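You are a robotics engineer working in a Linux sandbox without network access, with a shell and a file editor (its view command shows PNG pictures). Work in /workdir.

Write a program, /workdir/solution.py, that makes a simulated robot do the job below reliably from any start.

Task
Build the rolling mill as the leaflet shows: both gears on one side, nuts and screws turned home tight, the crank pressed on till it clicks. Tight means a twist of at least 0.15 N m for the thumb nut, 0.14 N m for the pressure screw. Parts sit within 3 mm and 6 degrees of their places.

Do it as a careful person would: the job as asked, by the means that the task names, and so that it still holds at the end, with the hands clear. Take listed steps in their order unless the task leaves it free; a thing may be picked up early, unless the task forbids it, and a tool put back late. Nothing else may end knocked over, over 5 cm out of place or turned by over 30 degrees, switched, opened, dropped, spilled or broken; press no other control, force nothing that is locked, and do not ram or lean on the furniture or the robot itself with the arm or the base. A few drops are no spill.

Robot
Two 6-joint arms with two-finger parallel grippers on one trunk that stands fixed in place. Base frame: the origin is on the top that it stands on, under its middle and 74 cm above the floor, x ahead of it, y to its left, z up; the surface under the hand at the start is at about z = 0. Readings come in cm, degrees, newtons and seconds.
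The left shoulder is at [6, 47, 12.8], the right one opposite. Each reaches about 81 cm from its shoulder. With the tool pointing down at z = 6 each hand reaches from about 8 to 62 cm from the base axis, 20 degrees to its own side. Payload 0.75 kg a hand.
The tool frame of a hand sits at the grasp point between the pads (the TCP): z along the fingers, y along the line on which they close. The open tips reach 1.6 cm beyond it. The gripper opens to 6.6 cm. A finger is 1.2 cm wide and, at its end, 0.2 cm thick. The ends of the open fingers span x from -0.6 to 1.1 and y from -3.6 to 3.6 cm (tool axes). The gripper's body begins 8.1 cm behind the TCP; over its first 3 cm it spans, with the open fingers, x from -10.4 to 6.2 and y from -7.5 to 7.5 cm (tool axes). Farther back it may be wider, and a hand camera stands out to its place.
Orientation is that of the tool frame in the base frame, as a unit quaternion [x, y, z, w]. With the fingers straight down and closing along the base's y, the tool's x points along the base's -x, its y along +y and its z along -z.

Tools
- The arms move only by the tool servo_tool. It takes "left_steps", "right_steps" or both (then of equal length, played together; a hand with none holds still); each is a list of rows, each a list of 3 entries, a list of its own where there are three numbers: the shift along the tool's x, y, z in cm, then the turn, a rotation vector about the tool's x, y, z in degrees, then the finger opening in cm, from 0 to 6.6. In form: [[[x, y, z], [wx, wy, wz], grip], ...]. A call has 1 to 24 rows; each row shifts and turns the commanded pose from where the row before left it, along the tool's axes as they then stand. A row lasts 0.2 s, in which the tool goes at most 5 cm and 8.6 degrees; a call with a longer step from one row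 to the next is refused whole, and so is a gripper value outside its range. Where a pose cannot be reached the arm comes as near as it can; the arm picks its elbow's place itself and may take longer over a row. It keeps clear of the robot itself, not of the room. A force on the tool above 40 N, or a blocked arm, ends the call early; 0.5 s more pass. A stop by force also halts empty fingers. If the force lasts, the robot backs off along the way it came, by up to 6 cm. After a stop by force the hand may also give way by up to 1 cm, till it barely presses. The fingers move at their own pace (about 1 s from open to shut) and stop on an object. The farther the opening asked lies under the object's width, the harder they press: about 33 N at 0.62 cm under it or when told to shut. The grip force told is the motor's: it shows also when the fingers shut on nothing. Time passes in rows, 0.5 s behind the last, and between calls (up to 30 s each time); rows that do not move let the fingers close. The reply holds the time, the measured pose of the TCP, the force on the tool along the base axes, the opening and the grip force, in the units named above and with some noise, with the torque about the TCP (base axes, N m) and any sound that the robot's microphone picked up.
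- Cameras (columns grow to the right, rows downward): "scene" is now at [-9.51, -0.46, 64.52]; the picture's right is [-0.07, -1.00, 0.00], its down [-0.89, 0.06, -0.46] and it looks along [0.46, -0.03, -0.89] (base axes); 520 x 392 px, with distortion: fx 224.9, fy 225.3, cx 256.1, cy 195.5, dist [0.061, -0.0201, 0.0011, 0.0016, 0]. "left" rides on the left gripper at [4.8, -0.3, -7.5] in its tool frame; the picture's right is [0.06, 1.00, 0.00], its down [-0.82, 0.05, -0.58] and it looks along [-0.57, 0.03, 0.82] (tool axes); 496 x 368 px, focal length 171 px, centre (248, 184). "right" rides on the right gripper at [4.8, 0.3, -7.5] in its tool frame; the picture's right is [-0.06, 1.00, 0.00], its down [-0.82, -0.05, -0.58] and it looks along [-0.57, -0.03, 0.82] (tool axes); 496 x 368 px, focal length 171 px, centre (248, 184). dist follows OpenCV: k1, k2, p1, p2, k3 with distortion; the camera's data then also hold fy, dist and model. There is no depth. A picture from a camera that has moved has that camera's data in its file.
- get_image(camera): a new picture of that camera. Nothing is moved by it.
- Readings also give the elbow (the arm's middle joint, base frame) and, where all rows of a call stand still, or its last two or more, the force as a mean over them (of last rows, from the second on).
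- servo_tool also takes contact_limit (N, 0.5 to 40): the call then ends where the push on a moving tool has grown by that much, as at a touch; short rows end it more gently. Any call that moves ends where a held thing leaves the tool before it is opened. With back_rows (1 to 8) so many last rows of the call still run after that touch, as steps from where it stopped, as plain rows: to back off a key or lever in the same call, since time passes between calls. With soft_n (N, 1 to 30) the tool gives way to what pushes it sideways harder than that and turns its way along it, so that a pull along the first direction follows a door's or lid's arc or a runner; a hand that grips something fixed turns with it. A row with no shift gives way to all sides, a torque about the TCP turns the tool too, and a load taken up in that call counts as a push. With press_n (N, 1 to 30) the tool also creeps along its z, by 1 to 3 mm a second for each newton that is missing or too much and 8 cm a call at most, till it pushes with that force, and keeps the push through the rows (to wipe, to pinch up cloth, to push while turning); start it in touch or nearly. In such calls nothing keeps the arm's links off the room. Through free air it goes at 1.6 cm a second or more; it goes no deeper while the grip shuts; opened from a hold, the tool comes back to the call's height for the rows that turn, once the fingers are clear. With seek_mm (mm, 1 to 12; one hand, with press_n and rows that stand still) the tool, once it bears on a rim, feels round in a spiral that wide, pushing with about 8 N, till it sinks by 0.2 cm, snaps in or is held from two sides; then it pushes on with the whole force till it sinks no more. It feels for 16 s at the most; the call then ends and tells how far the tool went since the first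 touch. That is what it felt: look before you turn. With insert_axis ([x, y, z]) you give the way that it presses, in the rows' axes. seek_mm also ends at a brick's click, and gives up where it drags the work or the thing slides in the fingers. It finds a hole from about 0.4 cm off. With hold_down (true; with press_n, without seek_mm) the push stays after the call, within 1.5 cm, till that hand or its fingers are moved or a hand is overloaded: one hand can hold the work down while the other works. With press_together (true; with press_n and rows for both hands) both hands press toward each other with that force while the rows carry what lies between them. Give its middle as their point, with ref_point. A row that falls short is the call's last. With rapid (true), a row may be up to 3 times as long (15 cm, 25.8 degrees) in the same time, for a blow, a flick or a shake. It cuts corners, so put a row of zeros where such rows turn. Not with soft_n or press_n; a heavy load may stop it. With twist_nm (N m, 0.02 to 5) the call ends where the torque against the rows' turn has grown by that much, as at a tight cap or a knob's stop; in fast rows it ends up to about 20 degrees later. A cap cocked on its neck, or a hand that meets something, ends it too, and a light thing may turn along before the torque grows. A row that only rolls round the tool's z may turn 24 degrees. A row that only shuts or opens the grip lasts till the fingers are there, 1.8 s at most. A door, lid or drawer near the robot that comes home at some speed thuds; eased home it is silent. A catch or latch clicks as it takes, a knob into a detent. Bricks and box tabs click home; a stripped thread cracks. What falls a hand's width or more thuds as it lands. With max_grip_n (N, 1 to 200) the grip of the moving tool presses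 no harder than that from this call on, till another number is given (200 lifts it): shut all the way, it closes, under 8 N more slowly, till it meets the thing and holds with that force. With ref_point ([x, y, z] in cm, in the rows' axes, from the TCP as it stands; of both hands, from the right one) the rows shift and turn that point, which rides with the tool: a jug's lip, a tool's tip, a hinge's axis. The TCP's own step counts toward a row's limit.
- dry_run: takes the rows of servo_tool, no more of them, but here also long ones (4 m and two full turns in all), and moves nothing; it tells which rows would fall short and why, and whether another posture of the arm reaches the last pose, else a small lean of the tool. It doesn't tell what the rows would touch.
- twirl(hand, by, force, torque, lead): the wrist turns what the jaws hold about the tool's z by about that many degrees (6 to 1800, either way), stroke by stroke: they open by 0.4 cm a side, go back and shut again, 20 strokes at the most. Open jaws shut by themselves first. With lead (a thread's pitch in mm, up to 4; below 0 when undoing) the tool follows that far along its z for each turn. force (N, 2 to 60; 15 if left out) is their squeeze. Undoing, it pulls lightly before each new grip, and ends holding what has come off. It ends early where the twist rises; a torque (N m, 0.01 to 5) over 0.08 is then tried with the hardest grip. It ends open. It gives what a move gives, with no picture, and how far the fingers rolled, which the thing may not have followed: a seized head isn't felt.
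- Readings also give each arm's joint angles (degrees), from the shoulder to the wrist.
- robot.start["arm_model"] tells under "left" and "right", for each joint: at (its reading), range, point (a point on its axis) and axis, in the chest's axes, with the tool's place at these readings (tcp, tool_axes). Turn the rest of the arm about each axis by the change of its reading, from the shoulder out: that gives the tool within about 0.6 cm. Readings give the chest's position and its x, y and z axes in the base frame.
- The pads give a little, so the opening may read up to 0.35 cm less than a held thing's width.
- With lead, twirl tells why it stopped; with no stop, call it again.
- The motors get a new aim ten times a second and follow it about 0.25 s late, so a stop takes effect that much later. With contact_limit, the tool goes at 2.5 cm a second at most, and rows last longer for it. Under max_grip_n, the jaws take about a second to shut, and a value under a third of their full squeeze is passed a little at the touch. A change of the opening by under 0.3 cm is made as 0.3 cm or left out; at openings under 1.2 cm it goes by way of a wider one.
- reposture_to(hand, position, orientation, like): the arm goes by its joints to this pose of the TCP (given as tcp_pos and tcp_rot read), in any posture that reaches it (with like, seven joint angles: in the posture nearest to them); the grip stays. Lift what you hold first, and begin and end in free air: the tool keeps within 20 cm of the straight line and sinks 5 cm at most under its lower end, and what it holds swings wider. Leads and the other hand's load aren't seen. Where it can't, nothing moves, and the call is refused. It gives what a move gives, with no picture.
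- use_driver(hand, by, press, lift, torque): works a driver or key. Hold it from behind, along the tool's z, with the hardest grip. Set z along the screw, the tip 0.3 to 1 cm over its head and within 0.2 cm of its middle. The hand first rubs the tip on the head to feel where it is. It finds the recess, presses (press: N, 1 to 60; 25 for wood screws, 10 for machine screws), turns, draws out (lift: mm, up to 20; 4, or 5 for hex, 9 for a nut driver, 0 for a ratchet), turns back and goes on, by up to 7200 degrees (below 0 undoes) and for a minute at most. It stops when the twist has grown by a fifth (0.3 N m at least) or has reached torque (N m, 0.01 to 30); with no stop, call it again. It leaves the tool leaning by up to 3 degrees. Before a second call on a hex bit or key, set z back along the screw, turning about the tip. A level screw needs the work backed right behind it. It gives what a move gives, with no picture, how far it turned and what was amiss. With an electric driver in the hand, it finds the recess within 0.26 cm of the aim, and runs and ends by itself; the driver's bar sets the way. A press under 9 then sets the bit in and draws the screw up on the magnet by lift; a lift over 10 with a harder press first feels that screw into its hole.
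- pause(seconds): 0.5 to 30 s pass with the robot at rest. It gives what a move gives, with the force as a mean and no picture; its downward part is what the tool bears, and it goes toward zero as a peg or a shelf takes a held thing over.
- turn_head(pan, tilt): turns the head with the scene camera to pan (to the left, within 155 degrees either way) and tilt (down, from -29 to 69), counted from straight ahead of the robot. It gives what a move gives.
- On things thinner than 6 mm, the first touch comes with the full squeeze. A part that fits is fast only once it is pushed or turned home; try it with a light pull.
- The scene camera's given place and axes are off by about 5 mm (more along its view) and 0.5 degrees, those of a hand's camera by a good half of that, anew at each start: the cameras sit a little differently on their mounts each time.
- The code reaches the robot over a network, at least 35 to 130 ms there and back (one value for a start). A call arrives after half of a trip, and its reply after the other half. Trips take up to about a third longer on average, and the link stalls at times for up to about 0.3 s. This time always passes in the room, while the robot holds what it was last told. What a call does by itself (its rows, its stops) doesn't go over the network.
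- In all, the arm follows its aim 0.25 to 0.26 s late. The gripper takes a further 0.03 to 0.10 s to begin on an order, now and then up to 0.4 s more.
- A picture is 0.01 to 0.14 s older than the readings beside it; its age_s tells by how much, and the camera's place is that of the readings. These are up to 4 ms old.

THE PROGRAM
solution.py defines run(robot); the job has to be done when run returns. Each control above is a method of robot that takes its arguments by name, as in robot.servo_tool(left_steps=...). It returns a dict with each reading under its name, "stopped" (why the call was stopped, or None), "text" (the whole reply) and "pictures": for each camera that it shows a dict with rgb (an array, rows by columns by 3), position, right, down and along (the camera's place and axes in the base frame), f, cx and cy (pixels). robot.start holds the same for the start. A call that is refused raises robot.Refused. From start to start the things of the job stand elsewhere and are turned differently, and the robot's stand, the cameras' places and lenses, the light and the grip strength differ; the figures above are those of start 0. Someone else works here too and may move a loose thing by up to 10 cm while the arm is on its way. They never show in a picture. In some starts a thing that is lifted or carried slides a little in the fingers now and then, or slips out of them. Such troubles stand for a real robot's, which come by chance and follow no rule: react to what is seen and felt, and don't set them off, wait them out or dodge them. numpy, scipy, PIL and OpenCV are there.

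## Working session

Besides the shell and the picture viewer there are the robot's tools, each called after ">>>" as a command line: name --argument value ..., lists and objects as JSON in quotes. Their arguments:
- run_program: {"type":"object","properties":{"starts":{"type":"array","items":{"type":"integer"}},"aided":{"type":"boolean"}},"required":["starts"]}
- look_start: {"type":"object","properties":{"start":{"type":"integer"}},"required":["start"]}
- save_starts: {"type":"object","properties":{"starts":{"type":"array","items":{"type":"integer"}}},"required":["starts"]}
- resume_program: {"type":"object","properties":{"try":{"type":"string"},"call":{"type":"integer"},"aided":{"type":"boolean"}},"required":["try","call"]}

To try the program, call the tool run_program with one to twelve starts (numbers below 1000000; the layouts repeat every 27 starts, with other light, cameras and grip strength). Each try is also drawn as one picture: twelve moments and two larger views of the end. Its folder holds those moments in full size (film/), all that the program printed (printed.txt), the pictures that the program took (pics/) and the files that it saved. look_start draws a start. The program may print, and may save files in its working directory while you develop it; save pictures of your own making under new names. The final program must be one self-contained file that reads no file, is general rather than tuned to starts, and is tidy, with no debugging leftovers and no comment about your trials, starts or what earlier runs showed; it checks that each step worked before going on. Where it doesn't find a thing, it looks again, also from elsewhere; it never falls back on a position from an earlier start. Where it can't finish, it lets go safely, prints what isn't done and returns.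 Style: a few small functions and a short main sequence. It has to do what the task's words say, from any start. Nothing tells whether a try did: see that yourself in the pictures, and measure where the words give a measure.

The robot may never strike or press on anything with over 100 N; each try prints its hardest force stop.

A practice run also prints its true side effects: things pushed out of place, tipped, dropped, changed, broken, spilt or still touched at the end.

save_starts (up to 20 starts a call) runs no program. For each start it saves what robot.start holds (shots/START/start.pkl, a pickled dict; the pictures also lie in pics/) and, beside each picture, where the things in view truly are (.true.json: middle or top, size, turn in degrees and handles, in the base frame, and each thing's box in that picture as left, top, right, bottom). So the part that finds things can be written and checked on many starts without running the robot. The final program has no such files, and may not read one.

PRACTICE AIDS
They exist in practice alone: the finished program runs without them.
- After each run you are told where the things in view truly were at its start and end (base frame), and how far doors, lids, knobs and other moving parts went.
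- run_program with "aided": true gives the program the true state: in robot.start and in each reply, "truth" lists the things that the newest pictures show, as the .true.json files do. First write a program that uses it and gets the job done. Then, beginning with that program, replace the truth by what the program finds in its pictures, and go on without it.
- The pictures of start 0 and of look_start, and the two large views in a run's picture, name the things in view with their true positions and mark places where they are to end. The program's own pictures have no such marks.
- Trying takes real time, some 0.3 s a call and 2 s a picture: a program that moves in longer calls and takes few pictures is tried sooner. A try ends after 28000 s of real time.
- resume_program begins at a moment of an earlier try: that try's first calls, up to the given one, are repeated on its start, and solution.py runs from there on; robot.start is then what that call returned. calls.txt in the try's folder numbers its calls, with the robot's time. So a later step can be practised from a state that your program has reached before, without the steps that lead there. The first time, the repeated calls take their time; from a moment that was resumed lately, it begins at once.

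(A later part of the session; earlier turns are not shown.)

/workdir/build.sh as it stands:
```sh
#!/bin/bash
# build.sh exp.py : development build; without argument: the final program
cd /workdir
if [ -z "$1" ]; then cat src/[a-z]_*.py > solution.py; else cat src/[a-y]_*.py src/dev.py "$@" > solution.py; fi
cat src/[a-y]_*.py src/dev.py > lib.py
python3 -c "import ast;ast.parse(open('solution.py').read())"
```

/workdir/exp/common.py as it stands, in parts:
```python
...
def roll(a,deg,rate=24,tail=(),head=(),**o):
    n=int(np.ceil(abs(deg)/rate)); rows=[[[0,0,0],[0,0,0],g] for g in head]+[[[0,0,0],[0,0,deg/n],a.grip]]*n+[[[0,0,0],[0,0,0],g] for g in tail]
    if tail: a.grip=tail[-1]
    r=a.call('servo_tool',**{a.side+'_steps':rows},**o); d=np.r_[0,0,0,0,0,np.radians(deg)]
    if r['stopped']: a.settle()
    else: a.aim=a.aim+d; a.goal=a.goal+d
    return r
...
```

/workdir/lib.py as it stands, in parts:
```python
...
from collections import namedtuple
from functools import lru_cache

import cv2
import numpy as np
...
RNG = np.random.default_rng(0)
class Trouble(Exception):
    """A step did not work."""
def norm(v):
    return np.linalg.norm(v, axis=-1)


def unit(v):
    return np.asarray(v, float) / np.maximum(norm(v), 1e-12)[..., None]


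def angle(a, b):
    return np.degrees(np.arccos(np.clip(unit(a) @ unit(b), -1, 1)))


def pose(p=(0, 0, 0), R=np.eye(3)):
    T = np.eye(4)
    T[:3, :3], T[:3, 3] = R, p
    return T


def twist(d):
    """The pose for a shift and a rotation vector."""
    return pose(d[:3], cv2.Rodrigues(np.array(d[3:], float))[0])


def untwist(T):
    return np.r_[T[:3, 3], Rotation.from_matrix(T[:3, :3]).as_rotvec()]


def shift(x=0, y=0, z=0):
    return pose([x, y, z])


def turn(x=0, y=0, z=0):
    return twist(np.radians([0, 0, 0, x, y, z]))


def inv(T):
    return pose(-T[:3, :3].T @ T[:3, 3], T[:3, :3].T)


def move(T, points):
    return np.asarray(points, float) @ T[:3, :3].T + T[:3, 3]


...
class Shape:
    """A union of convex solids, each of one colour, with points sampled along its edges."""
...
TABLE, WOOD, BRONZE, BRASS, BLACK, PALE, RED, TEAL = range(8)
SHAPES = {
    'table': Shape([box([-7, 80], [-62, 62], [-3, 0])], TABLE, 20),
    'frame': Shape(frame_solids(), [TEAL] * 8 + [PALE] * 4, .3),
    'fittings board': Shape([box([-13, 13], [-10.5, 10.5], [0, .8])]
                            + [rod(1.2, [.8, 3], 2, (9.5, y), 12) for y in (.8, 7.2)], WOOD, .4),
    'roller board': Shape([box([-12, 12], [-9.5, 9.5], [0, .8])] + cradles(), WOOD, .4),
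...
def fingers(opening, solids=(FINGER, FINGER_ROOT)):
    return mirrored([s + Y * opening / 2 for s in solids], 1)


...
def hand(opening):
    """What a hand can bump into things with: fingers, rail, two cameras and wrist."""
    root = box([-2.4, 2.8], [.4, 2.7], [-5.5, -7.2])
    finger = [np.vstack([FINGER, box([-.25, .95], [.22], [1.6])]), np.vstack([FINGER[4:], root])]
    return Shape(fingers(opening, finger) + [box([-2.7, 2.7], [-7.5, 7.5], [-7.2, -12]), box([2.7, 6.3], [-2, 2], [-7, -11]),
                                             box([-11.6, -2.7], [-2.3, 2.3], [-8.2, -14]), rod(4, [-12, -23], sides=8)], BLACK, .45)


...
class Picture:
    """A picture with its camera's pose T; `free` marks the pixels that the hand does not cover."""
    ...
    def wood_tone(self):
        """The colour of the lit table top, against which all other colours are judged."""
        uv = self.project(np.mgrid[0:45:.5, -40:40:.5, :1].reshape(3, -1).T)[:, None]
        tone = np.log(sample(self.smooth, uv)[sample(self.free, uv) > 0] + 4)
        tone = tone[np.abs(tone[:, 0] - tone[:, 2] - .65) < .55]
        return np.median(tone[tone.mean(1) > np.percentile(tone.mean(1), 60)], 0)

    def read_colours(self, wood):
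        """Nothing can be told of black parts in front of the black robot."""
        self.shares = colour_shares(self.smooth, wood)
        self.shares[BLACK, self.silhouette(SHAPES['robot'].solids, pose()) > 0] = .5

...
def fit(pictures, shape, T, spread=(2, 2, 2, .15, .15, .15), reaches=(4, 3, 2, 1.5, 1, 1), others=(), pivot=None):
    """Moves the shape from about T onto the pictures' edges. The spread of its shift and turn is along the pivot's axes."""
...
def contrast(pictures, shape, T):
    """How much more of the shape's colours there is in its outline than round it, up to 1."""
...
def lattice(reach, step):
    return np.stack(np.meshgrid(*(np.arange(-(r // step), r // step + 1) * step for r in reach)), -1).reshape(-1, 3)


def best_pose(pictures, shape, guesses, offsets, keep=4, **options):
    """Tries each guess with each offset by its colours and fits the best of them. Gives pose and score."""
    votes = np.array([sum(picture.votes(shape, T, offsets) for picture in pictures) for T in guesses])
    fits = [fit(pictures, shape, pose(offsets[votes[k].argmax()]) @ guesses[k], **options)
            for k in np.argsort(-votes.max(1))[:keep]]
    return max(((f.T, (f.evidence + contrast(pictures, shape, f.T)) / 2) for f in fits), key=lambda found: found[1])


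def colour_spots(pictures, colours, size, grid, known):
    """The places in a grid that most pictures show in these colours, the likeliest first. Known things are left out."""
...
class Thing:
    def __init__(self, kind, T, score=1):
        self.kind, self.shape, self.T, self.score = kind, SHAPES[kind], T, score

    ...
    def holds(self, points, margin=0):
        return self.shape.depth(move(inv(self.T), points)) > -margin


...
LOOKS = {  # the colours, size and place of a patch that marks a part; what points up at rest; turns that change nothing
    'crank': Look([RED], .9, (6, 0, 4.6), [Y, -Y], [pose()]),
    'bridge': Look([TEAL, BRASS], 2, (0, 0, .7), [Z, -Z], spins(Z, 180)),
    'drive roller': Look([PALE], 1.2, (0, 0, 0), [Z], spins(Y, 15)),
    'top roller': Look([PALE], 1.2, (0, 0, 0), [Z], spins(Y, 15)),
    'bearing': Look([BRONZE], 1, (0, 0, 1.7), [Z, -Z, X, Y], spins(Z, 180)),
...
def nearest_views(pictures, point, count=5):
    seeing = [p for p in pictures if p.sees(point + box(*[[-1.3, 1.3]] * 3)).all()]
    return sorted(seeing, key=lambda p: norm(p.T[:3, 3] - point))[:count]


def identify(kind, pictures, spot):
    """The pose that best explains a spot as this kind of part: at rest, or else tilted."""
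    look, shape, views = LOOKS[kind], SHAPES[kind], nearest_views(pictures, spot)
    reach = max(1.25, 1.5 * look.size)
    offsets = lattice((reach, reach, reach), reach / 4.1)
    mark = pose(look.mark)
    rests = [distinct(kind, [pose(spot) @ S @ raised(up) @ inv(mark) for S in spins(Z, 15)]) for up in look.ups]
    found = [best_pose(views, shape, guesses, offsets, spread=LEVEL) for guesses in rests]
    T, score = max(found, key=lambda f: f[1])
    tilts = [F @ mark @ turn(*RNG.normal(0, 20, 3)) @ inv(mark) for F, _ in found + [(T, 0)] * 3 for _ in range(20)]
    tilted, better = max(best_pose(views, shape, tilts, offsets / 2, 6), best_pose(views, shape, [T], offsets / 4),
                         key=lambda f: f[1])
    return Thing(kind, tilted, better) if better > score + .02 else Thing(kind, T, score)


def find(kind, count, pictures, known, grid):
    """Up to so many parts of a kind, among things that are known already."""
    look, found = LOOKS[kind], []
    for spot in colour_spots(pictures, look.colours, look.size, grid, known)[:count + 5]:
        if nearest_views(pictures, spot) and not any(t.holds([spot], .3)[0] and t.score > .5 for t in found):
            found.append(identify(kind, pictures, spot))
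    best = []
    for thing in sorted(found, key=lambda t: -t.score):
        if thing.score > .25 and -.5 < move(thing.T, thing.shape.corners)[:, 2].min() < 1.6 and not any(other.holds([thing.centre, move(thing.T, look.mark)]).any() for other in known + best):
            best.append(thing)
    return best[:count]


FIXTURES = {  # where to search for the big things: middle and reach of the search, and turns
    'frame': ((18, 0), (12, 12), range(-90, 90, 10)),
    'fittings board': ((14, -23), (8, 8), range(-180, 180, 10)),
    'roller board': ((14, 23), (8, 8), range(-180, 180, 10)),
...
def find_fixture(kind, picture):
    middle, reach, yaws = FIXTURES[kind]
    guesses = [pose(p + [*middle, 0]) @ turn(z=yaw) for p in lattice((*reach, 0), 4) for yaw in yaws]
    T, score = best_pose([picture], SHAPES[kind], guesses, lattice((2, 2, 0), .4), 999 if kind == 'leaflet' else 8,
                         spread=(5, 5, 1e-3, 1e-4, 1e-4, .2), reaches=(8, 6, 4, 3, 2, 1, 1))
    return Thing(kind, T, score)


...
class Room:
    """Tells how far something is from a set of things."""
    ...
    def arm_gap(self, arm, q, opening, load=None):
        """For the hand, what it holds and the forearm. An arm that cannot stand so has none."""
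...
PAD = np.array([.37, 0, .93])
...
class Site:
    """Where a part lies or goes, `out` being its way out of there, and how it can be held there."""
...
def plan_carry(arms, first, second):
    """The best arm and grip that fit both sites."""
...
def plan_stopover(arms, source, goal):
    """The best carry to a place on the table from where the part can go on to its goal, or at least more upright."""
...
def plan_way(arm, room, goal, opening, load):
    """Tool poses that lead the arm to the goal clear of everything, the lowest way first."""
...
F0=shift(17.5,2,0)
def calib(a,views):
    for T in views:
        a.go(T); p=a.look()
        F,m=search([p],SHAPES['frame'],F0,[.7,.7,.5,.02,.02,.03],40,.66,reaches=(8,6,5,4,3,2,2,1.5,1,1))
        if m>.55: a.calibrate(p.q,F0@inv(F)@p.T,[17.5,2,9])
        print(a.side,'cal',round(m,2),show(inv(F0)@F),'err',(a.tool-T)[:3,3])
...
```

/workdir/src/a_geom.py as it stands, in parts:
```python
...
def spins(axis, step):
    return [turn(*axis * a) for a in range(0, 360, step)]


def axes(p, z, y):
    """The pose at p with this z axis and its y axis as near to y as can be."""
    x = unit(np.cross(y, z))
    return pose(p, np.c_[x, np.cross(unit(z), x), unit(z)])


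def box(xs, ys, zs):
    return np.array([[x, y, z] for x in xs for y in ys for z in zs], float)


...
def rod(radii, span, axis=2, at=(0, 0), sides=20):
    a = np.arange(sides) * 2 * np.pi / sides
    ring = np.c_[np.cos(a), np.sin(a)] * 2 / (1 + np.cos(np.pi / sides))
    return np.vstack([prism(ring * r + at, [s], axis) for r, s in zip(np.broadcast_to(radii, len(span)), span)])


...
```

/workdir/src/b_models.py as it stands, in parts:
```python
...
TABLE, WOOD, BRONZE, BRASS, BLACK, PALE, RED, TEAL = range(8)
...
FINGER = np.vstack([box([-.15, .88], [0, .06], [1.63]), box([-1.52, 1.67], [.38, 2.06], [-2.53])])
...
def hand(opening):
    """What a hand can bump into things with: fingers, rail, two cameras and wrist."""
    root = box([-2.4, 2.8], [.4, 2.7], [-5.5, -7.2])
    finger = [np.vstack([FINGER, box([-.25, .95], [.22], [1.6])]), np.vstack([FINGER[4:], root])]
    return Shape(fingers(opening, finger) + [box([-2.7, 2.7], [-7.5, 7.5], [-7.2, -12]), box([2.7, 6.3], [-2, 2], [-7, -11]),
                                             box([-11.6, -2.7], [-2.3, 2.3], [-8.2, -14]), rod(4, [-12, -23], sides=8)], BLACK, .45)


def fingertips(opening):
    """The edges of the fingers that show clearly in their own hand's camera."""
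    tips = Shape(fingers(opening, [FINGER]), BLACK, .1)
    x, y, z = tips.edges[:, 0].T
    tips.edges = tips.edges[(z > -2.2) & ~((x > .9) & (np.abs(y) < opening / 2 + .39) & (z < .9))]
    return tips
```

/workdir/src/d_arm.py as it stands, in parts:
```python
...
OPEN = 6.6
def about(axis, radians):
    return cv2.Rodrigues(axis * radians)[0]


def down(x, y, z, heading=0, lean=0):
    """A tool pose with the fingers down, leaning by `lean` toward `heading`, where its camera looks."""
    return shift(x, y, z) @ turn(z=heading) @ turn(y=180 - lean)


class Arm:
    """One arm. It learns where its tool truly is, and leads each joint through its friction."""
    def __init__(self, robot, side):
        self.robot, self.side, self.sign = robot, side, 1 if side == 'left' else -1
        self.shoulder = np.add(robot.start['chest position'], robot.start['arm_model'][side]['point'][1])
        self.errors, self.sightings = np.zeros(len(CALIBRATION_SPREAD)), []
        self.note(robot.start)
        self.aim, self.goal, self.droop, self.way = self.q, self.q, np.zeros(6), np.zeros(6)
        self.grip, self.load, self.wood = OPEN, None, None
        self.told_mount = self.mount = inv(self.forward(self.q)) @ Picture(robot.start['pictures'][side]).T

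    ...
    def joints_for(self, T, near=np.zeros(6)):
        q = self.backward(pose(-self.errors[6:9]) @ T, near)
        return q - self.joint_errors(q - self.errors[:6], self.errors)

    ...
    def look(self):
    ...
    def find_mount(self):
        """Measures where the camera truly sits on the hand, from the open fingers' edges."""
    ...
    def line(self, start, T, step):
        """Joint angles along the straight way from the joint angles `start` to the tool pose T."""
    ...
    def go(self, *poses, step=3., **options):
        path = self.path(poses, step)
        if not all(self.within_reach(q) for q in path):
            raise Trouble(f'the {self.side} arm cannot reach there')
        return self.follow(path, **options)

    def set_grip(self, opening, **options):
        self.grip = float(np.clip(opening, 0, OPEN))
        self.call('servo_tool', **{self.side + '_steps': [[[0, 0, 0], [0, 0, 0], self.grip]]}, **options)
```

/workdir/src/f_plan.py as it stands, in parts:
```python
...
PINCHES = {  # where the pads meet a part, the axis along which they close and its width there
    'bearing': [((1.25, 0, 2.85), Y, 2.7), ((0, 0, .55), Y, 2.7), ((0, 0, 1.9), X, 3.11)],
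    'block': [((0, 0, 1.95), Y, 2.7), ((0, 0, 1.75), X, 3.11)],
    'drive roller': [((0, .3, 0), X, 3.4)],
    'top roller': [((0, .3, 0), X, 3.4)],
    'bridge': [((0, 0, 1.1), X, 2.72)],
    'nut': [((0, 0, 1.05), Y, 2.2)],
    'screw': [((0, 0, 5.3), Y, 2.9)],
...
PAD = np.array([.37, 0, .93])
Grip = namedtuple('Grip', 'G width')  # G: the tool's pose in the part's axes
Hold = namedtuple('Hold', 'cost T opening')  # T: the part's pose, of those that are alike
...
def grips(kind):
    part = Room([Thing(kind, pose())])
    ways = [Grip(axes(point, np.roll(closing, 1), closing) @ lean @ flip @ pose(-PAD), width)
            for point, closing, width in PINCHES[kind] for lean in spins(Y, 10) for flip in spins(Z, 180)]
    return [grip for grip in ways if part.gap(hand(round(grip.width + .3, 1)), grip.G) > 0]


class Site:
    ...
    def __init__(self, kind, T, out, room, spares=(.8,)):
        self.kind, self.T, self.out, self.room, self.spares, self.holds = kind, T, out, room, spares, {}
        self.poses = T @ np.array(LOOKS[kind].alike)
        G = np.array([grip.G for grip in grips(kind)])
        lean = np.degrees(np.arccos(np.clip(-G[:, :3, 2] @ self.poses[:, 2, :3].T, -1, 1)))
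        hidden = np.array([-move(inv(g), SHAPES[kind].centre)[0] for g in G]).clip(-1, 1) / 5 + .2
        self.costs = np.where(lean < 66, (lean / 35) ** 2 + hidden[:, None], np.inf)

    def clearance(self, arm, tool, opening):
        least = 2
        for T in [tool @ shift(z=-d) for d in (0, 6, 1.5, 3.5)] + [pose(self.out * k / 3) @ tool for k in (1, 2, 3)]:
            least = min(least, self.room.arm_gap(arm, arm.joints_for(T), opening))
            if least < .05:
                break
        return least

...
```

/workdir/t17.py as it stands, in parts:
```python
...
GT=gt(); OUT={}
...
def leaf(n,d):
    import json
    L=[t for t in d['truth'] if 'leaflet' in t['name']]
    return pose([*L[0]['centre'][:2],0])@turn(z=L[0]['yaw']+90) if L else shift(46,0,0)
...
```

```bash
cd /workdir && cat > src/g_bench.py <<'E'


# ---------------------------------------------------------------- the bench

Step = namedtuple('Step', 'kind place out rest')  # in the frame's axes: the way out of the place; let go at that share of it
STEPS = [
    Step('bearing', shift(0, -4.4, 7), 8.6 * Z, .5), Step('bearing', shift(0, 4.4, 7), 8.6 * Z, .5),
    Step('drive roller', shift(0, 0, 8.7), 3.3 * Z, 0),
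    Step('bearing', shift(0, -4.4, 10.4), 5.2 * Z, .1), Step('bearing', shift(0, 4.4, 10.4), 5.2 * Z, .1),
    Step('top roller', shift(0, 0, 12.1), 3.3 * Z, 0),
    Step('block', shift(0, -4.4, 12.8), 1.8 * Z, .2), Step('block', shift(0, 4.4, 12.8), 1.8 * Z, .2),
    Step('bridge', shift(0, 0, 15.6), 2.2 * Z, 0),
    Step('nut', shift(2.6, -4.4, 17), .8 * Z, .5), Step('nut', shift(-2.6, 4.4, 17), .8 * Z, .5),
    Step('screw', shift(0, -4.4, 15), 2.4 * Z, 2), Step('screw', shift(0, 4.4, 15), 2.4 * Z, 2),
    Step('crank', shift(0, -6.2, 8.7) @ turn(x=90), -1.5 * Y, .3),
]
SURVEY_VIEWS = [(9, 6, 0), (9, -6, 0), (0, -6, 0), (0, 6, 0), (-9, 2, 0), (-10, -6, 0), (-7, -6, 90), (-5, 4, 70),
                (0, 0, -170), (5, 5, -90), (5, -6, -90)]
FRAME_VIEWS = [(4.5, 22, 17, 100, 0), (0, 17, 13, 90, 10), (0, 14, 22, 60, 10), (0, 4.4, 22.5, 0, 0),
               (0, 4.4, 22, 90, 0), (0, 4.4, 22, 160, 0)]


class Bench:
    """The arms and what is known of the table: the big things, the loose parts and the steps that are done."""

    def __init__(self, robot):
        self.robot, self.arms = robot, [Arm(robot, 'left'), Arm(robot, 'right')]
        self.fixtures = {kind: Thing(kind, pose()) for kind in ('table', 'robot')}
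        self.loose, self.done = [], []

    @property
    def frame(self):
        return self.fixtures['frame']

    def built(self):
        return [Thing(step.kind, self.frame.T @ step.place) for step in self.done]

    def things(self):
        return [*self.fixtures.values(), *self.built(), *self.loose]

    def room(self, arm=None, without=None):
        hands = [Thing('hand', other.tool, shape=hand(round(other.opening, 1))) for other in self.arms
                 if arm and other is not arm]
        return Room([thing for thing in self.things() if thing is not without] + hands)

    def arm_near(self, point):
        return min(self.arms, key=lambda arm: norm(arm.shoulder - point))

    # Getting about.

    def travel(self, arm, goal):
        for _ in range(3):
            way = plan_way(arm, self.room(arm), goal, max(arm.opening, arm.grip), arm.load)
            if all(arm.go(T, step=2 if arm.load else 3) for T in way):
                return arm.check_load()
            arm.check_load()
        raise Trouble(f'something stops the {arm.side} arm')

    def park(self, arm):
        place = down(27, arm.sign * 32, 24, -arm.sign * 40)
        if norm(arm.tool[:3, 3] - place[:3, 3]) > 4:
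            self.travel(arm, place)

    def take_turn(self, arm):
        for other in self.arms:
            if other is not arm and abs(other.tool[1, 3]) < 30:
                self.park(other)

    def views(self, arm, poses):
        """Pictures from those of the tool poses that the arm can get to."""
        self.take_turn(arm)
        for T in poses:
            if self.room(arm).arm_gap(arm, arm.joints_for(T), arm.grip) > 1:
                self.travel(arm, T)
                yield arm.look()

    # Looking.

    def overview(self):
        """Finds the big things with the scene camera, whose place the robot's own base plates tell."""
        picture = Picture(self.robot.get_image(camera='scene')['pictures']['scene'])
        base = fit([picture], SHAPES['robot'], pose(), (.5, .5, .5, .008, .008, .008), (5, 4, 3, 2, 1.5, 1, 1), pivot=pose())
        picture.T = inv(base.T) @ picture.T
        picture.read_colours(picture.wood_tone())
        self.fixtures.update({kind: find_fixture(kind, picture) for kind in FIXTURES})

    def calibrate(self, arm):
        """Learns where the hand truly is from pictures of the frame."""
        arm.find_mount()
        frame, x, y = self.frame, *self.frame.T[:2, 3]
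        for picture in self.views(arm, [down(x + dx, y + arm.sign * dy, z, -arm.sign * heading, lean)
                                        for dx, dy, z, heading, lean in FRAME_VIEWS]):
            seen = refind(frame, [picture], 3 / (1 + len(arm.sightings)))
            if seen.match > .45:
                arm.calibrate(picture.q, frame.T @ inv(seen.T) @ picture.T, frame.centre)
        if len(arm.sightings) < 3:
            raise Trouble(f'the {arm.side} hand does not find the frame')

    def missing(self, kind):
        wanted = [step.kind for step in STEPS[len(self.done):]].count(kind)
        return wanted - [thing.kind for thing in self.loose].count(kind)

    def survey(self, points):
        """Looks round these points, forgets the parts that are gone and finds those that are missing."""
        pictures = []
        for point in points:
            arm = self.arm_near(point)
            arm.grip = OPEN
            pictures += self.views(arm, [down(point[0] + x, point[1] - arm.sign * y, 12, -arm.sign * heading)
                                         for x, y, heading in SURVEY_VIEWS])
        self.loose = [thing for thing in self.loose if not is_gone(thing, pictures)]
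        for kind in LOOKS:
            if 'roller' in kind and self.missing('drive roller') and self.missing('top roller'):
                self.loose += name_rollers(find('top roller', 2, pictures, self.things()), pictures)
            elif self.missing(kind):
                self.loose += find(kind, self.missing(kind), pictures, self.things())

    def search(self, kind, last_seen):
        """Looks farther and farther from where something was lost till no such part is missing."""
        boards = [thing.centre for name, thing in self.fixtures.items() if 'board' in name]
        elsewhere = [np.array([x, y, 0]) for x in (31, 12) for y in (-26, -8, 8, 26)]
        for point in [last_seen] + sorted(boards + elsewhere, key=lambda p: norm(p - last_seen)):
            if self.missing(kind):
                self.survey([point])

    def examine(self, arm, thing):
        """Measures a loose part anew from close by. Gives the pictures."""
        x, y, z = thing.centre + Z * (5.5 + thing.shape.radius)
        poses = [down(x, y, z + up, -arm.sign * heading, lean) for up, lean in ((0, 0), (2, 25))
                 for heading in (0, 90, -90, 170, 45, -45, 135, -135)]
        arm.grip = OPEN
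        pictures = list(islice(self.views(arm, poses), 3))
        seen = identify(thing.kind, pictures, move(thing.T, LOOKS[thing.kind].mark), thing.T)
        if seen.score < .25:
            self.loose.remove(thing)
            raise Trouble(f'the {thing.kind} is not where it was')
        thing.T, thing.score = seen.T, seen.score
        return pictures
E
cat > src/h_skills.py <<'E'


# ---------------------------------------------------------------- handling parts

def pick(bench, carry, thing, pictures):
    """Takes a loose part, after a last look at it from just before the fingers."""
    arm, grip, alike = carry.arm, carry.grip, inv(thing.T) @ carry.start.T
    bench.take_turn(arm)
    arm.grip = min(carry.start.opening, OPEN)
    bench.travel(arm, carry.start.T @ grip.G @ shift(z=-5))
    picture = arm.look()
    thing.T = fit([picture] * 3 + pictures, thing.shape, thing.T, (.2, .2, .1, 1e-4, 1e-4, .02), (3, 2, 1.5, 1)).T
    bench.loose.remove(thing)
    if contrast([picture], thing.shape, thing.T) < .2:
        raise Trouble(f'the {thing.kind} is not where it was')
    tool = thing.T @ alike @ grip.G
    arm.go(tool @ shift(z=-3), step=1.5)
    arm.go(tool @ shift(z=-1.5), step=1)
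    arm.go(tool, step=.7)
    G = inv(arm.tool) @ thing.T @ alike
    arm.set_grip(0, max_grip_n=200)
    arm.load, arm.width = Thing(thing.kind, squared(G, grip)), grip.width
    arm.go(shift(z=1.5) @ tool, step=.6, free=False)
    arm.go(shift(z=4) @ tool, step=1)
    arm.check_load()
    measure_load(arm, arm.look())


def squared(G, grip):
    """The pose G of a part in the hand, after the pads have centred and squared it."""
    d = untwist(pose(-PAD) @ G @ grip.G @ pose(PAD)) * [1, 0, 1, 0, 1, 0]
    return pose(PAD) @ twist(d) @ pose(-PAD) @ inv(grip.G)


def measure_load(arm, picture):
    """Finds how the part lies in the fingers; it can only have slid and turned between the pads."""
    load, pads = arm.load, picture.tool @ pose(PAD)
    T, offsets = picture.tool @ load.T, lattice((.9, 0, .9), .1) @ pads[:3, :3].T
    same = best_pose([picture], load.shape, [T], offsets[:1] * 0, spread=(.06, .02, .06, .003, .015, .003), pivot=pads)
    turned = [pads @ turn(y=a) @ inv(pads) @ T for a in range(-30, 31, 6)]
    slid = best_pose([picture], load.shape, turned, offsets, spread=(.2, .02, .2, .003, .06, .003), pivot=pads)
    load.T = inv(picture.tool) @ (slid if slid[1] > same[1] + .04 else same)[0]


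def let_go(bench, arm, spare=.8):
    tool = arm.tool
    arm.set_grip(arm.width + spare)
    arm.load = None
    arm.go(tool @ shift(z=-2), step=.7, free=False)
    arm.go(tool @ shift(z=-5), step=1.5)


def put_down(bench, arm, T):
    bench.travel(arm, shift(z=3) @ T @ inv(arm.load.T))
    measure_load(arm, arm.look())
    thing, tool = Thing(arm.load.kind, T), T @ inv(arm.load.T)
    arm.go(shift(z=1.2) @ tool, step=1)
    arm.go(shift(z=-.1) @ tool, step=.4, free=False)
    arm.check_load()
    bench.loose.append(thing)
    let_go(bench, arm, 1.4)
    return thing


def choose(bench, step, parts):
    """The part to take and the carry for it: straight to its place if that can be, else to a stopover."""
    goal = goal_site(bench, step)
    sources = [Site(part.kind, part.T, 3 * Z, bench.room(without=part), (1.4, .7)) for part in parts]
    direct = [plan_carry(bench.arms, source, goal) for source in sources]
    k = np.argmin([carry.cost for carry in direct])
    if direct[k].arm:
        return parts[k], direct[k], True
    for k in np.argsort([norm(part.centre - goal.T[:3, 3]) - 9 * part.T[2, 2] for part in parts]):
        carry = plan_stopover(bench.arms, sources[k], goal)
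        if carry.arm:
            return parts[k], carry, False
    raise Trouble(f'no hand can get at a {step.kind}')


def goal_site(bench, step):
    way = bench.frame.T[:3, :3] @ unit(step.out)
    return Site(step.kind, pose(way * step.rest) @ bench.frame.T @ step.place,
                way * (norm(step.out) - step.rest + 2), bench.room())


def fetch(bench, step):
    """Gets a part into a hand that can take it to its place. Gives the carry."""
    part, carry, direct = choose(bench, step, [thing for thing in bench.loose if thing.kind == step.kind])
    for _ in range(4):
        pictures = bench.examine(carry.arm, part)
        part, carry, direct = choose(bench, step, [part])
        pick(bench, carry, part, pictures)
        if direct:
            return carry
        part = put_down(bench, carry.arm, carry.end.T)
        part, carry, direct = choose(bench, step, [part])
    raise Trouble(f'the {step.kind} does not come to lie right')


def sight(bench, arm):
    """Measures the frame and the held part in one picture."""
    picture = arm.look()
    measure_load(arm, picture)
    seen = refind(bench.frame, [picture], .4, others=bench.built() + [Thing(arm.load.kind, picture.tool @ arm.load.T)])
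    if seen.match < .35:
        raise Trouble('the frame is not where it was')
    bench.frame.T = seen.T


def insert(bench, step, carry):
    """Leads the held part into its place. Where it lands on a rim, it is lifted and aimed anew."""
    arm, entry = carry.arm, norm(step.out)
    place = inv(goal_site(bench, step).T) @ carry.end.T
    miss = np.zeros(3)

    def tool(height):
        return bench.frame.T @ pose(unit(step.out) * height + miss) @ step.place @ place @ inv(arm.load.T)

    def height():
        return entry + (inv(bench.frame.T) @ (arm.tool - tool(entry)) @ np.r_[arm.load.T[:3, 3], 1])[:3] @ unit(step.out)

    above = next(h for h in np.arange(entry + 2, 15) if h > 13 or bench.room().arm_gap(arm, arm.joints_for(tool(h)), arm.width, arm.load) > 1)
    bench.travel(arm, tool(above))
    for attempt in range(10):
        arm.go(tool(entry + 1), step=1)
        arm.check_load()
        sight(bench, arm)
        arm.aim_at(tool(entry + .25), -bench.frame.T[:3, :3] @ unit(step.out))
        for depth in (.15, .8):
            arm.go(tool(entry - depth), step=.4, free=False)
        if entry - height() > min(.35, (entry - step.rest) / 2):
            break
        arm.go(tool(entry + .5), step=1, free=False)
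        miss = np.cross(unit(step.out), RNG.normal(0, min(.02 * attempt, .08), 3))
    else:
        raise Trouble(f'the {step.kind} does not go in')
    for h in np.arange(step.rest - .1, entry - .8, 2)[::-1]:
        arm.go(tool(h), step=.7, free=False)
        if height() > h + .6:
            raise Trouble(f'the {step.kind} sticks')
    arm.check_load()
    let_go(bench, arm)
E
python3 - <<'E'
s=open('/workdir/src/a_geom.py').read()
s=s.replace("from functools import lru_cache\n","from functools import lru_cache\nfrom itertools import islice\n")
open('/workdir/src/a_geom.py','w').write(s)
s=open('/workdir/src/e_find.py').read()
s=s.replace('''    def __init__(self, kind, T, score=1):
        self.kind, self.shape, self.T, self.score = kind, SHAPES[kind], T, score''','''    def __init__(self, kind, T, score=1, shape=None):
        self.kind, self.shape, self.T, self.score = kind, shape or SHAPES[kind], T, score''')
s=s.replace("def identify(kind, pictures, spot):","def identify(kind, pictures, spot, *hints):")
s=s.replace("best_pose(views, shape, [T], offsets / 4),","best_pose(views, shape, [T, *hints], offsets / 4),")
s=s.replace("    reach = max(1.25","    if not views:\n        return Thing(kind, pose(spot), 0)\n    reach = max(1.25")
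s=s.replace("def find(kind, count, pictures, known, grid):","def find(kind, count, pictures, known):")
s=s.replace("    for spot in colour_spots(","    grid = np.mgrid[-6:52:.5, -42:42:.5, .5:7.1:.5].transpose(1, 2, 3, 0)\n    for spot in colour_spots(")
s=s.replace("if nearest_views(pictures, spot) and not any(t.holds([spot], .3)[0] and t.score > .5","if not any(t.holds([spot], .3)[0] and t.score > .45")
s=s.replace('''

FIXTURES = ''','''

def name_rollers(rollers, pictures):
    """The drive roller is the one with a splined end."""
    if len(rollers) < 2:
        return []
    spline = Shape(SHAPES['drive roller'].solids[-1:], PALE)
    top, drive = sorted(rollers, key=lambda r: contrast(nearest_views(pictures, move(r.T, spline.centre)), spline, r.T))
    return [top, Thing('drive roller', drive.T, drive.score)]


def is_gone(thing, pictures):
    views = nearest_views(pictures, thing.centre)
    return len(views) > 1 and best_pose(views, thing.shape, [thing.T], lattice((.3, .3, 0), .1))[1] < .25


def refind(thing, pictures, doubt, **options):
    """Fits a thing that is within about so many centimetres and degrees of where it is believed to be."""
    guesses = [thing.T @ turn(*RNG.normal(0, doubt, 3)) for _ in range(5)]
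    T, _ = best_pose(pictures, thing.shape, guesses, lattice([doubt] * 3, doubt / 6), reaches=(6, 4, 3, 2, 1.5, 1), **options)
    return fit(pictures, thing.shape, T, reaches=(1, 1), **options)


FIXTURES = ''')
open('/workdir/src/e_find.py','w').write(s)
s=open('/workdir/src/d_arm.py').read()
s=s.replace("self.grip, self.load, self.wood = OPEN, None, None","self.grip, self.load, self.width, self.wood = OPEN, None, 0, None")
s=s.rstrip('\n')+'''

    def aim_at(self, T, way):
        """Comes up to a pose along `way`, again and again till the joints' friction leaves the load on that line."""
        side, point = unit(np.cross(way, T[:3, 3] - self.shoulder)), np.r_[self.load.T[:3, 3], 1]
        for k in range(12):
            droop = self.droop
            self.go(pose(.5 * side - 1.6 * way) @ T, pose(-.6 * way) @ T, T, step=.7)
            self.droop = droop + (self.droop - droop) * max(.35, 1 / (k + 1))
            off = ((self.tool - T) @ point)[:3]
            if norm(np.cross(off, way)) < .035 + .004 * k and abs(off @ way) < .15:
                return

    def check_load(self):
        if self.load and abs(self.opening - self.width + .1) > .35:
            kind, self.load = self.load.kind, None
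            raise Trouble(f'the {kind} is not in the fingers')
'''
open('/workdir/src/d_arm.py','w').write(s)
s=open('/workdir/src/dev.py').read()
s=s[:s.index('def calib(')]
open('/workdir/src/dev.py','w').write(s)
E
./build.sh exp/e9.py
cat > t25.py <<'E'
# offline planning test
from t17 import *
import lib
def bench_for(n):
    d=load(n,tags=(),full=False); b=Bench.__new__(Bench); b.arms=[d['L'],d['R']]; b.done=[]
    for a in b.arms: a.load=None; a.q=a.goal=a.joints_for(down(27,a.sign*32,24,-a.sign*40)); a.opening=a.grip=6.6
    b.fixtures={k:Thing(k,pose()) for k in('table','robot')}; b.fixtures['frame']=Thing('frame',F0); b.fixtures['leaflet']=Thing('leaflet',leaf(n,d))
    for k,T,m,t in GT[n]:
        if 'board' in k: b.fixtures[k]=Thing(k,T)
    b.loose=[Thing(k,T,s) for k,T,s in pickle.load(open(f'v/found{n}.pkl','rb')) if 'roller' not in k]+[Thing(k,T) for k,T,m,t in GT[n] if 'roller' in k]
    return b
def lean(T): return angle(T[:3,2],-Z)
def jump(b,a,T):
    w=plan_way(a,b.room(a),T,a.grip,a.load); a.q=a.goal=a.joints_for(T); return len(w)
if __name__=='__main__':
  for n in eval(sys.argv[1]):
    b=bench_for(n); o=[]; t0=time.time()
    for st in STEPS:
        parts=[t for t in b.loose if t.kind==st.kind]; s=st.kind[:2]; t1=time.time()
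        try:
            for i in range(4):
                part,c,direct=choose(b,st,parts); b.loose.remove(part); a=c.arm
                s+=f' {a.side[0].upper()}{lean(c.start.T@c.grip.G):.0f}>{lean(c.end.T@c.grip.G):.0f}:{c.cost:.1f}'
                if direct: break
                parts=[Thing(st.kind,c.end.T)]; b.loose+=parts; s+=f'@{c.end.T[0,3]:.0f},{c.end.T[1,3]:.0f}'
        except Trouble as e: s+=' FAIL'
        b.done.append(st); o.append(s+(f' [{time.time()-t1:.0f}s]' if time.time()-t1>5 else ''))
    print(n,' | '.join(o),flush=True)
E
export OMP_NUM_THREADS=1 OPENBLAS_NUM_THREADS=1; time timeout 500 python3 t25.py "(0,2)"
```

```text
0 be R1>0:0.1 | be R29>30:1.7 | dr L7>45:2.3 | be R2>0:0.2 | be R30>30:1.8 | to L3>0:0.2 | bl R1>0:0.4 | bl R29>30:2.7 | br L0>0:0.4 | nu R1>0:0.3 [10s] | nu FAIL [11s] | sc R47>50:5.2 | sc FAIL | cr R11>10:0.5
2 be R0>0:0.1 | be R29>30:1.7 | dr L5>45:2.3 | be R1>0:0.2 | be R29>30:1.8 | to L6>0:0.2 | bl R1>0:0.4 | bl R29>30:2.7 | br L0>0:0.4 | nu R2>0:0.3 | nu R11>10:0.8 | sc R10>10:0.3 | sc R18>20:0.8 | cr R11>10:0.5
real	0m47.293s
user	0m46.757s
sys	0m0.124s
```

```bash
cd /workdir && python3 - <<'E'
s=open('src/b_models.py').read()
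old=s[s.index('    root = box([-2.4'):s.index('def fingertips')]
new='''    root = box([-2.4, 2.8], [.4, 2.7], [-5.5, -8])
    finger = [np.vstack([FINGER, box([-.25, .95], [.22], [1.6])]), np.vstack([FINGER[4:], root])]
    body = [box([-2.7, 2.7], [-7.5, 7.5], [-7.7, -12]), box([2.7, 6.3], [-1.9, 1.9], [-7.3, -11]),
            box([-11.6, -2.7], [-2.3, 2.3], [-8.3, -14]), rod(4, [-12, -23], sides=8)]
    return Shape(fingers(opening, finger) + body, BLACK, .45)


'''
s=s.replace(old,new)
open('src/b_models.py','w').write(s)
s=open('src/f_plan.py').read()
s=s.replace("""'nut': [((0, 0, 1.05), Y, 2.2)],""","""'nut': [((0, 0, 1.05), Y, 2.2), ((0, 0, 1.65), Y, 2.2)],""")
s=s.replace("Grip = namedtuple('Grip', 'G width')","Grip = namedtuple('Grip', 'G width cost')")
old=s[s.index("    ways = [Grip("):s.index("    return [grip for grip in ways")]
new='''    ways = []
    for rank, (point, closing, width) in enumerate(PINCHES[kind]):
        for lean, flip in product(spins(Y, 10), spins(Z, 180)):
            G = axes(point, np.roll(closing, 1), closing) @ lean @ flip @ pose(-PAD)
            in_view = move(inv(G), SHAPES[kind].centre)[0].clip(-1, 1)
            ways.append(Grip(G, width, .7 * rank + .2 * (1 - in_view)))
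'''
s=s.replace(old,new)
old=s[s.index("        G = np.array([grip.G for"):s.index("    def clearance")]
new='''        G, costs = np.array([grip.G for grip in grips(kind)]), np.array([grip.cost for grip in grips(kind)])
        lean = np.degrees(np.arccos(np.clip(-G[:, :3, 2] @ self.poses[:, 2, :3].T, -1, 1)))
        slope = G[:, :3, 1] @ self.poses[:, 2, :3].T
        self.costs = np.where(lean < 66, (lean / 35) ** 2 + 8 * slope ** 2 + costs[:, None], np.inf)

'''
s=s.replace(old,new)
open('src/f_plan.py','w').write(s)
s=open('src/a_geom.py').read()
s=s.replace("import islice","import islice, product")
open('src/a_geom.py','w').write(s)
s=open('src/g_bench.py').read()
s=s.replace("3.3 * Z, 0)","3.3 * Z, .2)")
open('src/g_bench.py','w').write(s)
E
./build.sh exp/e9.py; export OMP_NUM_THREADS=1 OPENBLAS_NUM_THREADS=1; (timeout 570 python3 t25.py "range(0,27,2)" > v/a.txt 2>&1 & timeout 570 python3 t25.py "range(1,27,2)" > v/b.txt 2>&1; wait); sort -n v/a.txt v/b.txt
```

```text
0 be R1>0:0.1 | be R29>30:1.7 | dr L7>0:0.8 | be R2>0:0.2 | be R30>30:1.8 | to L3>0:0.2 | bl R1>0:0.4 | bl R29>30:2.7 | br L0>0:0.4 | nu R1>0:0.3 [12s] | nu R9>10:3.8 [16s] | sc R51>40:6.6 | sc FAIL | cr R11>10:1.9
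1 be R1>0:0.1 | be R30>30:1.7 | dr L2>0:0.6 | be R0>0:0.2 | be R30>30:1.8 | to L1>0:0.1 | bl R0>0:0.4 | bl R31>30:2.7 | br L10>10:0.5 | nu R0>0:0.3 | nu R9>10:0.7 | sc R28>50:2.9 | sc FAIL | cr R11>10:1.9
2 be R0>0:0.1 | be R29>30:1.7 | dr L5>0:0.7 | be R1>0:0.2 | be R29>30:1.8 | to L6>0:0.3 | bl R1>0:0.4 | bl R29>30:2.7 | br L0>0:0.4 | nu R1>0:0.3 | nu R10>10:0.7 | sc R10>10:0.3 | sc R18>20:0.8 | cr R11>10:1.9
3 be R1>0:0.1 | be R27>30:1.6 | dr L3>0:0.7 | be R3>0:0.2 | be R25>30:2.3 | to L7>0:0.3 | bl R4>0:0.4 | bl R31>30:2.9 | br L1>0:1.1 | nu R0>0:0.3 | nu R7>10:0.7 | sc R8>10:0.4 | sc R32>60:3.9 | cr R1>0:2.4
4 be R1>0:0.1 | be R29>30:1.7 | dr L4>0:0.7 | be R1>0:0.1 | be R30>30:1.7 | to L5>0:0.2 | bl R0>0:0.4 | bl R30>30:2.8 | br L1>0:0.3 | nu R2>0:0.3 | nu R9>10:0.6 | sc R9>10:0.3 | sc R18>20:0.8 | cr R11>10:1.9
5 be R1>0:0.1 | be R29>30:1.7 | dr L5>0:0.7 | be R24>0:1.9 | be FAIL | to L3>0:0.2 | bl R1>0:0.4 | bl FAIL | br L0>0:0.3 | nu R1>0:0.4 | nu R6>10:1.1 [6s] | sc R8>10:0.4 | sc R29>60:4.8 | cr R11>10:1.9
6 be R1>0:0.1 | be L17>0:0.4 | dr L3>0:0.7 | be R4>0:0.2 | be R30>30:1.8 | to L7>0:0.3 | bl R1>0:0.4 | bl R18>30:3.1 | br L1>0:0.4 | nu R1>0:0.3 | nu R13>10:1.3 | sc R33>60:4.0 | sc R37>50:5.4 | cr R11>10:1.9
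7 be R1>0:0.1 | be L17>10:1.1 | dr L5>0:0.7 | be R1>0:0.1 | be R30>30:1.7 | to L6>0:0.3 | bl R1>0:0.4 | bl R30>30:2.7 | br L0>0:0.4 | nu R1>0:0.3 | nu R8>10:0.7 | sc R7>10:0.3 | sc R25>50:2.9 | cr R10>10:1.9
8 be R1>0:0.1 | be R29>30:1.7 | dr L2>0:0.6 | be R1>0:0.1 | be R29>30:1.7 | to L1>0:0.1 | bl R2>0:0.4 | bl R29>30:4.1 | br L0>0:0.4 | nu R0>0:0.3 | nu R7>10:0.6 | sc R9>10:0.3 | sc R14>10:5.5@32,-0 R40>50:3.5 [15s] | cr R11>10:1.9
9 be R1>0:0.1 | be R29>30:1.7 | dr L6>0:0.7 | be R2>0:0.1 | be R30>30:1.8 | to L0>0:0.2 | bl R1>0:0.4 | bl R30>30:2.8 | br L10>10:0.6 | nu R3>0:0.3 | nu R9>10:1.1 [9s] | sc R29>60:3.8 | sc FAIL | cr R11>10:1.9
10 be R1>0:0.1 | be R30>30:1.7 | dr L7>0:0.8 | be R1>0:0.2 | be FAIL | to L1>0:0.2 | bl R1>0:0.4 | bl R30>30:2.9 | br L0>0:0.4 | nu R0>0:0.3 | nu R8>10:1.1 | sc R8>10:0.3 | sc R41>50:3.6 | cr R11>10:1.9
11 be R1>0:0.1 | be L15>10:1.0 | dr L1>0:0.6 | be R1>0:0.1 | be R31>30:1.8 | to L3>0:0.2 | bl R1>0:0.4 | bl R30>30:2.9 | br L0>0:0.8 | nu R1>0:0.3 | nu R9>10:1.1 [6s] | sc R10>10:0.3 | sc R18>20:0.8 | cr R10>10:1.9
12 be R0>0:0.1 | be R20>30:1.6 | dr L4>0:0.7 | be R3>0:0.1 | be R30>30:1.8 | to L7>0:0.3 | bl R2>0:0.4 | bl R30>30:2.9 | br L1>0:1.1 | nu R4>0:0.4 [8s] | nu L8>30:2.3 [7s] | sc R30>60:5.7 | sc R34>60:6.2 | cr R10>10:1.9
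13 be R1>0:0.1 | be R27>30:1.6 | dr L2>0:0.6 | be R3>0:0.2 | be L21>20:1.8 | to L3>0:0.2 | bl R3>0:0.5 | bl R12>50:5.4@39,-20 R30>30:2.6 [6s] | br L0>0:0.3 | nu R1>0:0.3 [7s] | nu R6>10:1.5 [7s] | sc R8>10:0.3 | sc R21>20:0.8 | cr R11>10:1.9
14 be R0>0:0.1 | be R30>30:1.7 | dr L3>0:0.6 | be R1>0:0.1 | be R30>30:1.7 | to L7>0:0.3 | bl R2>0:0.4 | bl R2>40:5.1@38,-15 R30>30:2.6 [5s] | br L7>0:0.6 | nu R1>0:0.3 [15s] | nu R1>40:2.5 [15s] | sc R36>40:4.3 | sc R32>60:4.4 | cr R11>10:1.9
15 be R0>0:0.1 | be L22>10:1.6 | dr L1>0:0.6 | be R0>0:0.1 | be R27>30:1.7 | to L5>0:0.2 | bl R1>0:0.4 | bl R30>30:2.7 | br L0>0:0.3 | nu R1>0:0.3 | nu R11>10:6.2@33,5 L40>50:4.5 [25s] | sc R10>10:0.3 | sc FAIL | cr R11>10:1.9
16 be R0>0:0.1 | be R28>30:1.6 | dr L4>0:0.7 | be R0>0:0.1 | be R28>30:1.7 | to L6>0:0.3 | bl R1>0:0.4 | bl R11>10:1.3@32,4 L0>0:0.4 | br L1>0:0.4 | nu R1>0:0.3 | nu R9>10:1.3 [7s] | sc R7>10:0.3 | sc R19>20:0.8 | cr R10>10:1.9
17 be R1>0:0.2 | be R11>30:1.2 | dr L3>0:0.7 | be R1>0:0.2 | be R21>30:2.0 | to L6>0:0.3 | bl R1>0:0.4 | bl R18>60:7.8@44,-27 R30>30:2.6 | br L0>0:0.4 | nu R2>0:0.5 [5s] | nu R8>10:1.3 [8s] | sc R40>50:3.4 | sc R31>50:6.4 | cr R12>10:1.9
18 be R1>0:0.1 | be R29>30:1.7 | dr L1>0:0.6 | be R9>10:0.3 | be R39>30:3.9 | to L3>0:0.2 | bl R1>0:0.4 | bl R30>30:2.8 | br L1>0:1.1 | nu R1>0:0.3 | nu FAIL [11s] | sc R41>50:4.5 | sc FAIL | cr R11>10:1.9
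19 be R0>0:0.1 | be R29>30:1.7 | dr L6>0:0.7 | be R1>0:0.2 | be R30>30:1.8 | to L6>0:0.3 | bl R2>0:0.4 | bl R30>30:2.7 | br L1>0:0.3 | nu R2>0:0.4 | nu L17>20:1.4 | sc R10>10:0.3 | sc R18>20:0.8 | cr R11>10:1.9
20 be R1>0:0.1 | be R29>30:1.7 | dr L6>0:0.7 | be R0>0:0.2 | be R38>30:3.0 | to L5>0:0.2 | bl R1>0:0.4 | bl R0>0:3.2@39,-28 R30>30:2.6 | br L0>0:0.3 | nu R1>0:0.3 | nu R9>10:0.7 | sc R9>10:0.3 | sc R18>20:0.8 | cr R10>10:1.9
21 be R0>0:0.1 | be R29>30:1.7 | dr L6>0:0.7 | be R2>0:0.2 | be FAIL | to L7>0:0.3 | bl R1>0:0.4 | bl R29>30:2.9 | br L1>0:0.4 | nu R2>0:0.4 | nu R12>10:1.5 [7s] | sc R7>10:0.3 | sc R20>20:0.8 | cr R10>10:1.9
22 be R1>0:0.1 | be R30>30:1.7 | dr L3>0:0.6 | be R1>0:0.1 | be R29>30:1.8 | to L6>0:0.2 | bl R1>0:0.4 | bl R30>30:4.0 | br L1>0:0.4 | nu R2>0:0.3 | nu R10>10:0.7 | sc R11>10:0.3 | sc R16>20:0.8 | cr R11>10:1.9
23 be R0>0:0.1 | be R26>30:1.6 | dr L1>0:0.6 | be R0>0:0.1 | be R35>30:2.9 | to L2>0:0.2 | bl R1>0:0.4 | bl R29>30:2.9 | br L8>0:0.5 | nu R1>0:0.4 | nu R1>0:5.0@32,-2 L40>50:4.7 [50s] | sc R37>40:2.5 | sc R40>50:3.4 | cr R11>10:1.9
24 be R1>0:0.1 | be R29>30:1.7 | dr L5>0:0.7 | be R2>0:0.3 | be FAIL | to L1>0:0.1 | bl R0>0:0.4 | bl R29>30:2.7 | br L1>0:0.4 | nu R1>0:0.4 | nu R39>50:3.6 | sc R33>60:4.4 | sc R2>0:3.7@35,-14 R40>50:3.5 [8s] | cr R10>10:1.9
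25 be R0>0:0.1 | be L20>20:1.0 | dr L5>0:0.7 | be R2>0:0.2 | be R28>30:1.7 | to L7>0:0.3 | bl R2>0:0.4 | bl R31>30:2.9 | br L0>0:0.4 | nu R1>0:0.3 | nu R8>10:0.7 | sc R8>10:0.3 | sc R33>40:3.3 | cr R11>10:1.9
26 be R1>0:0.1 | be R30>30:1.7 | dr L3>0:0.6 | be R1>0:0.1 | be R30>30:1.7 | to L1>0:0.1 | bl R1>0:0.4 | bl R30>30:2.7 | br L0>0:0.3 | nu R2>0:0.4 [7s] | nu R12>10:1.4 [10s] | sc R30>60:4.9 | sc R3>15:6.3@36,-21 R40>50:3.5 [19s] | cr R10>10:1.9
```

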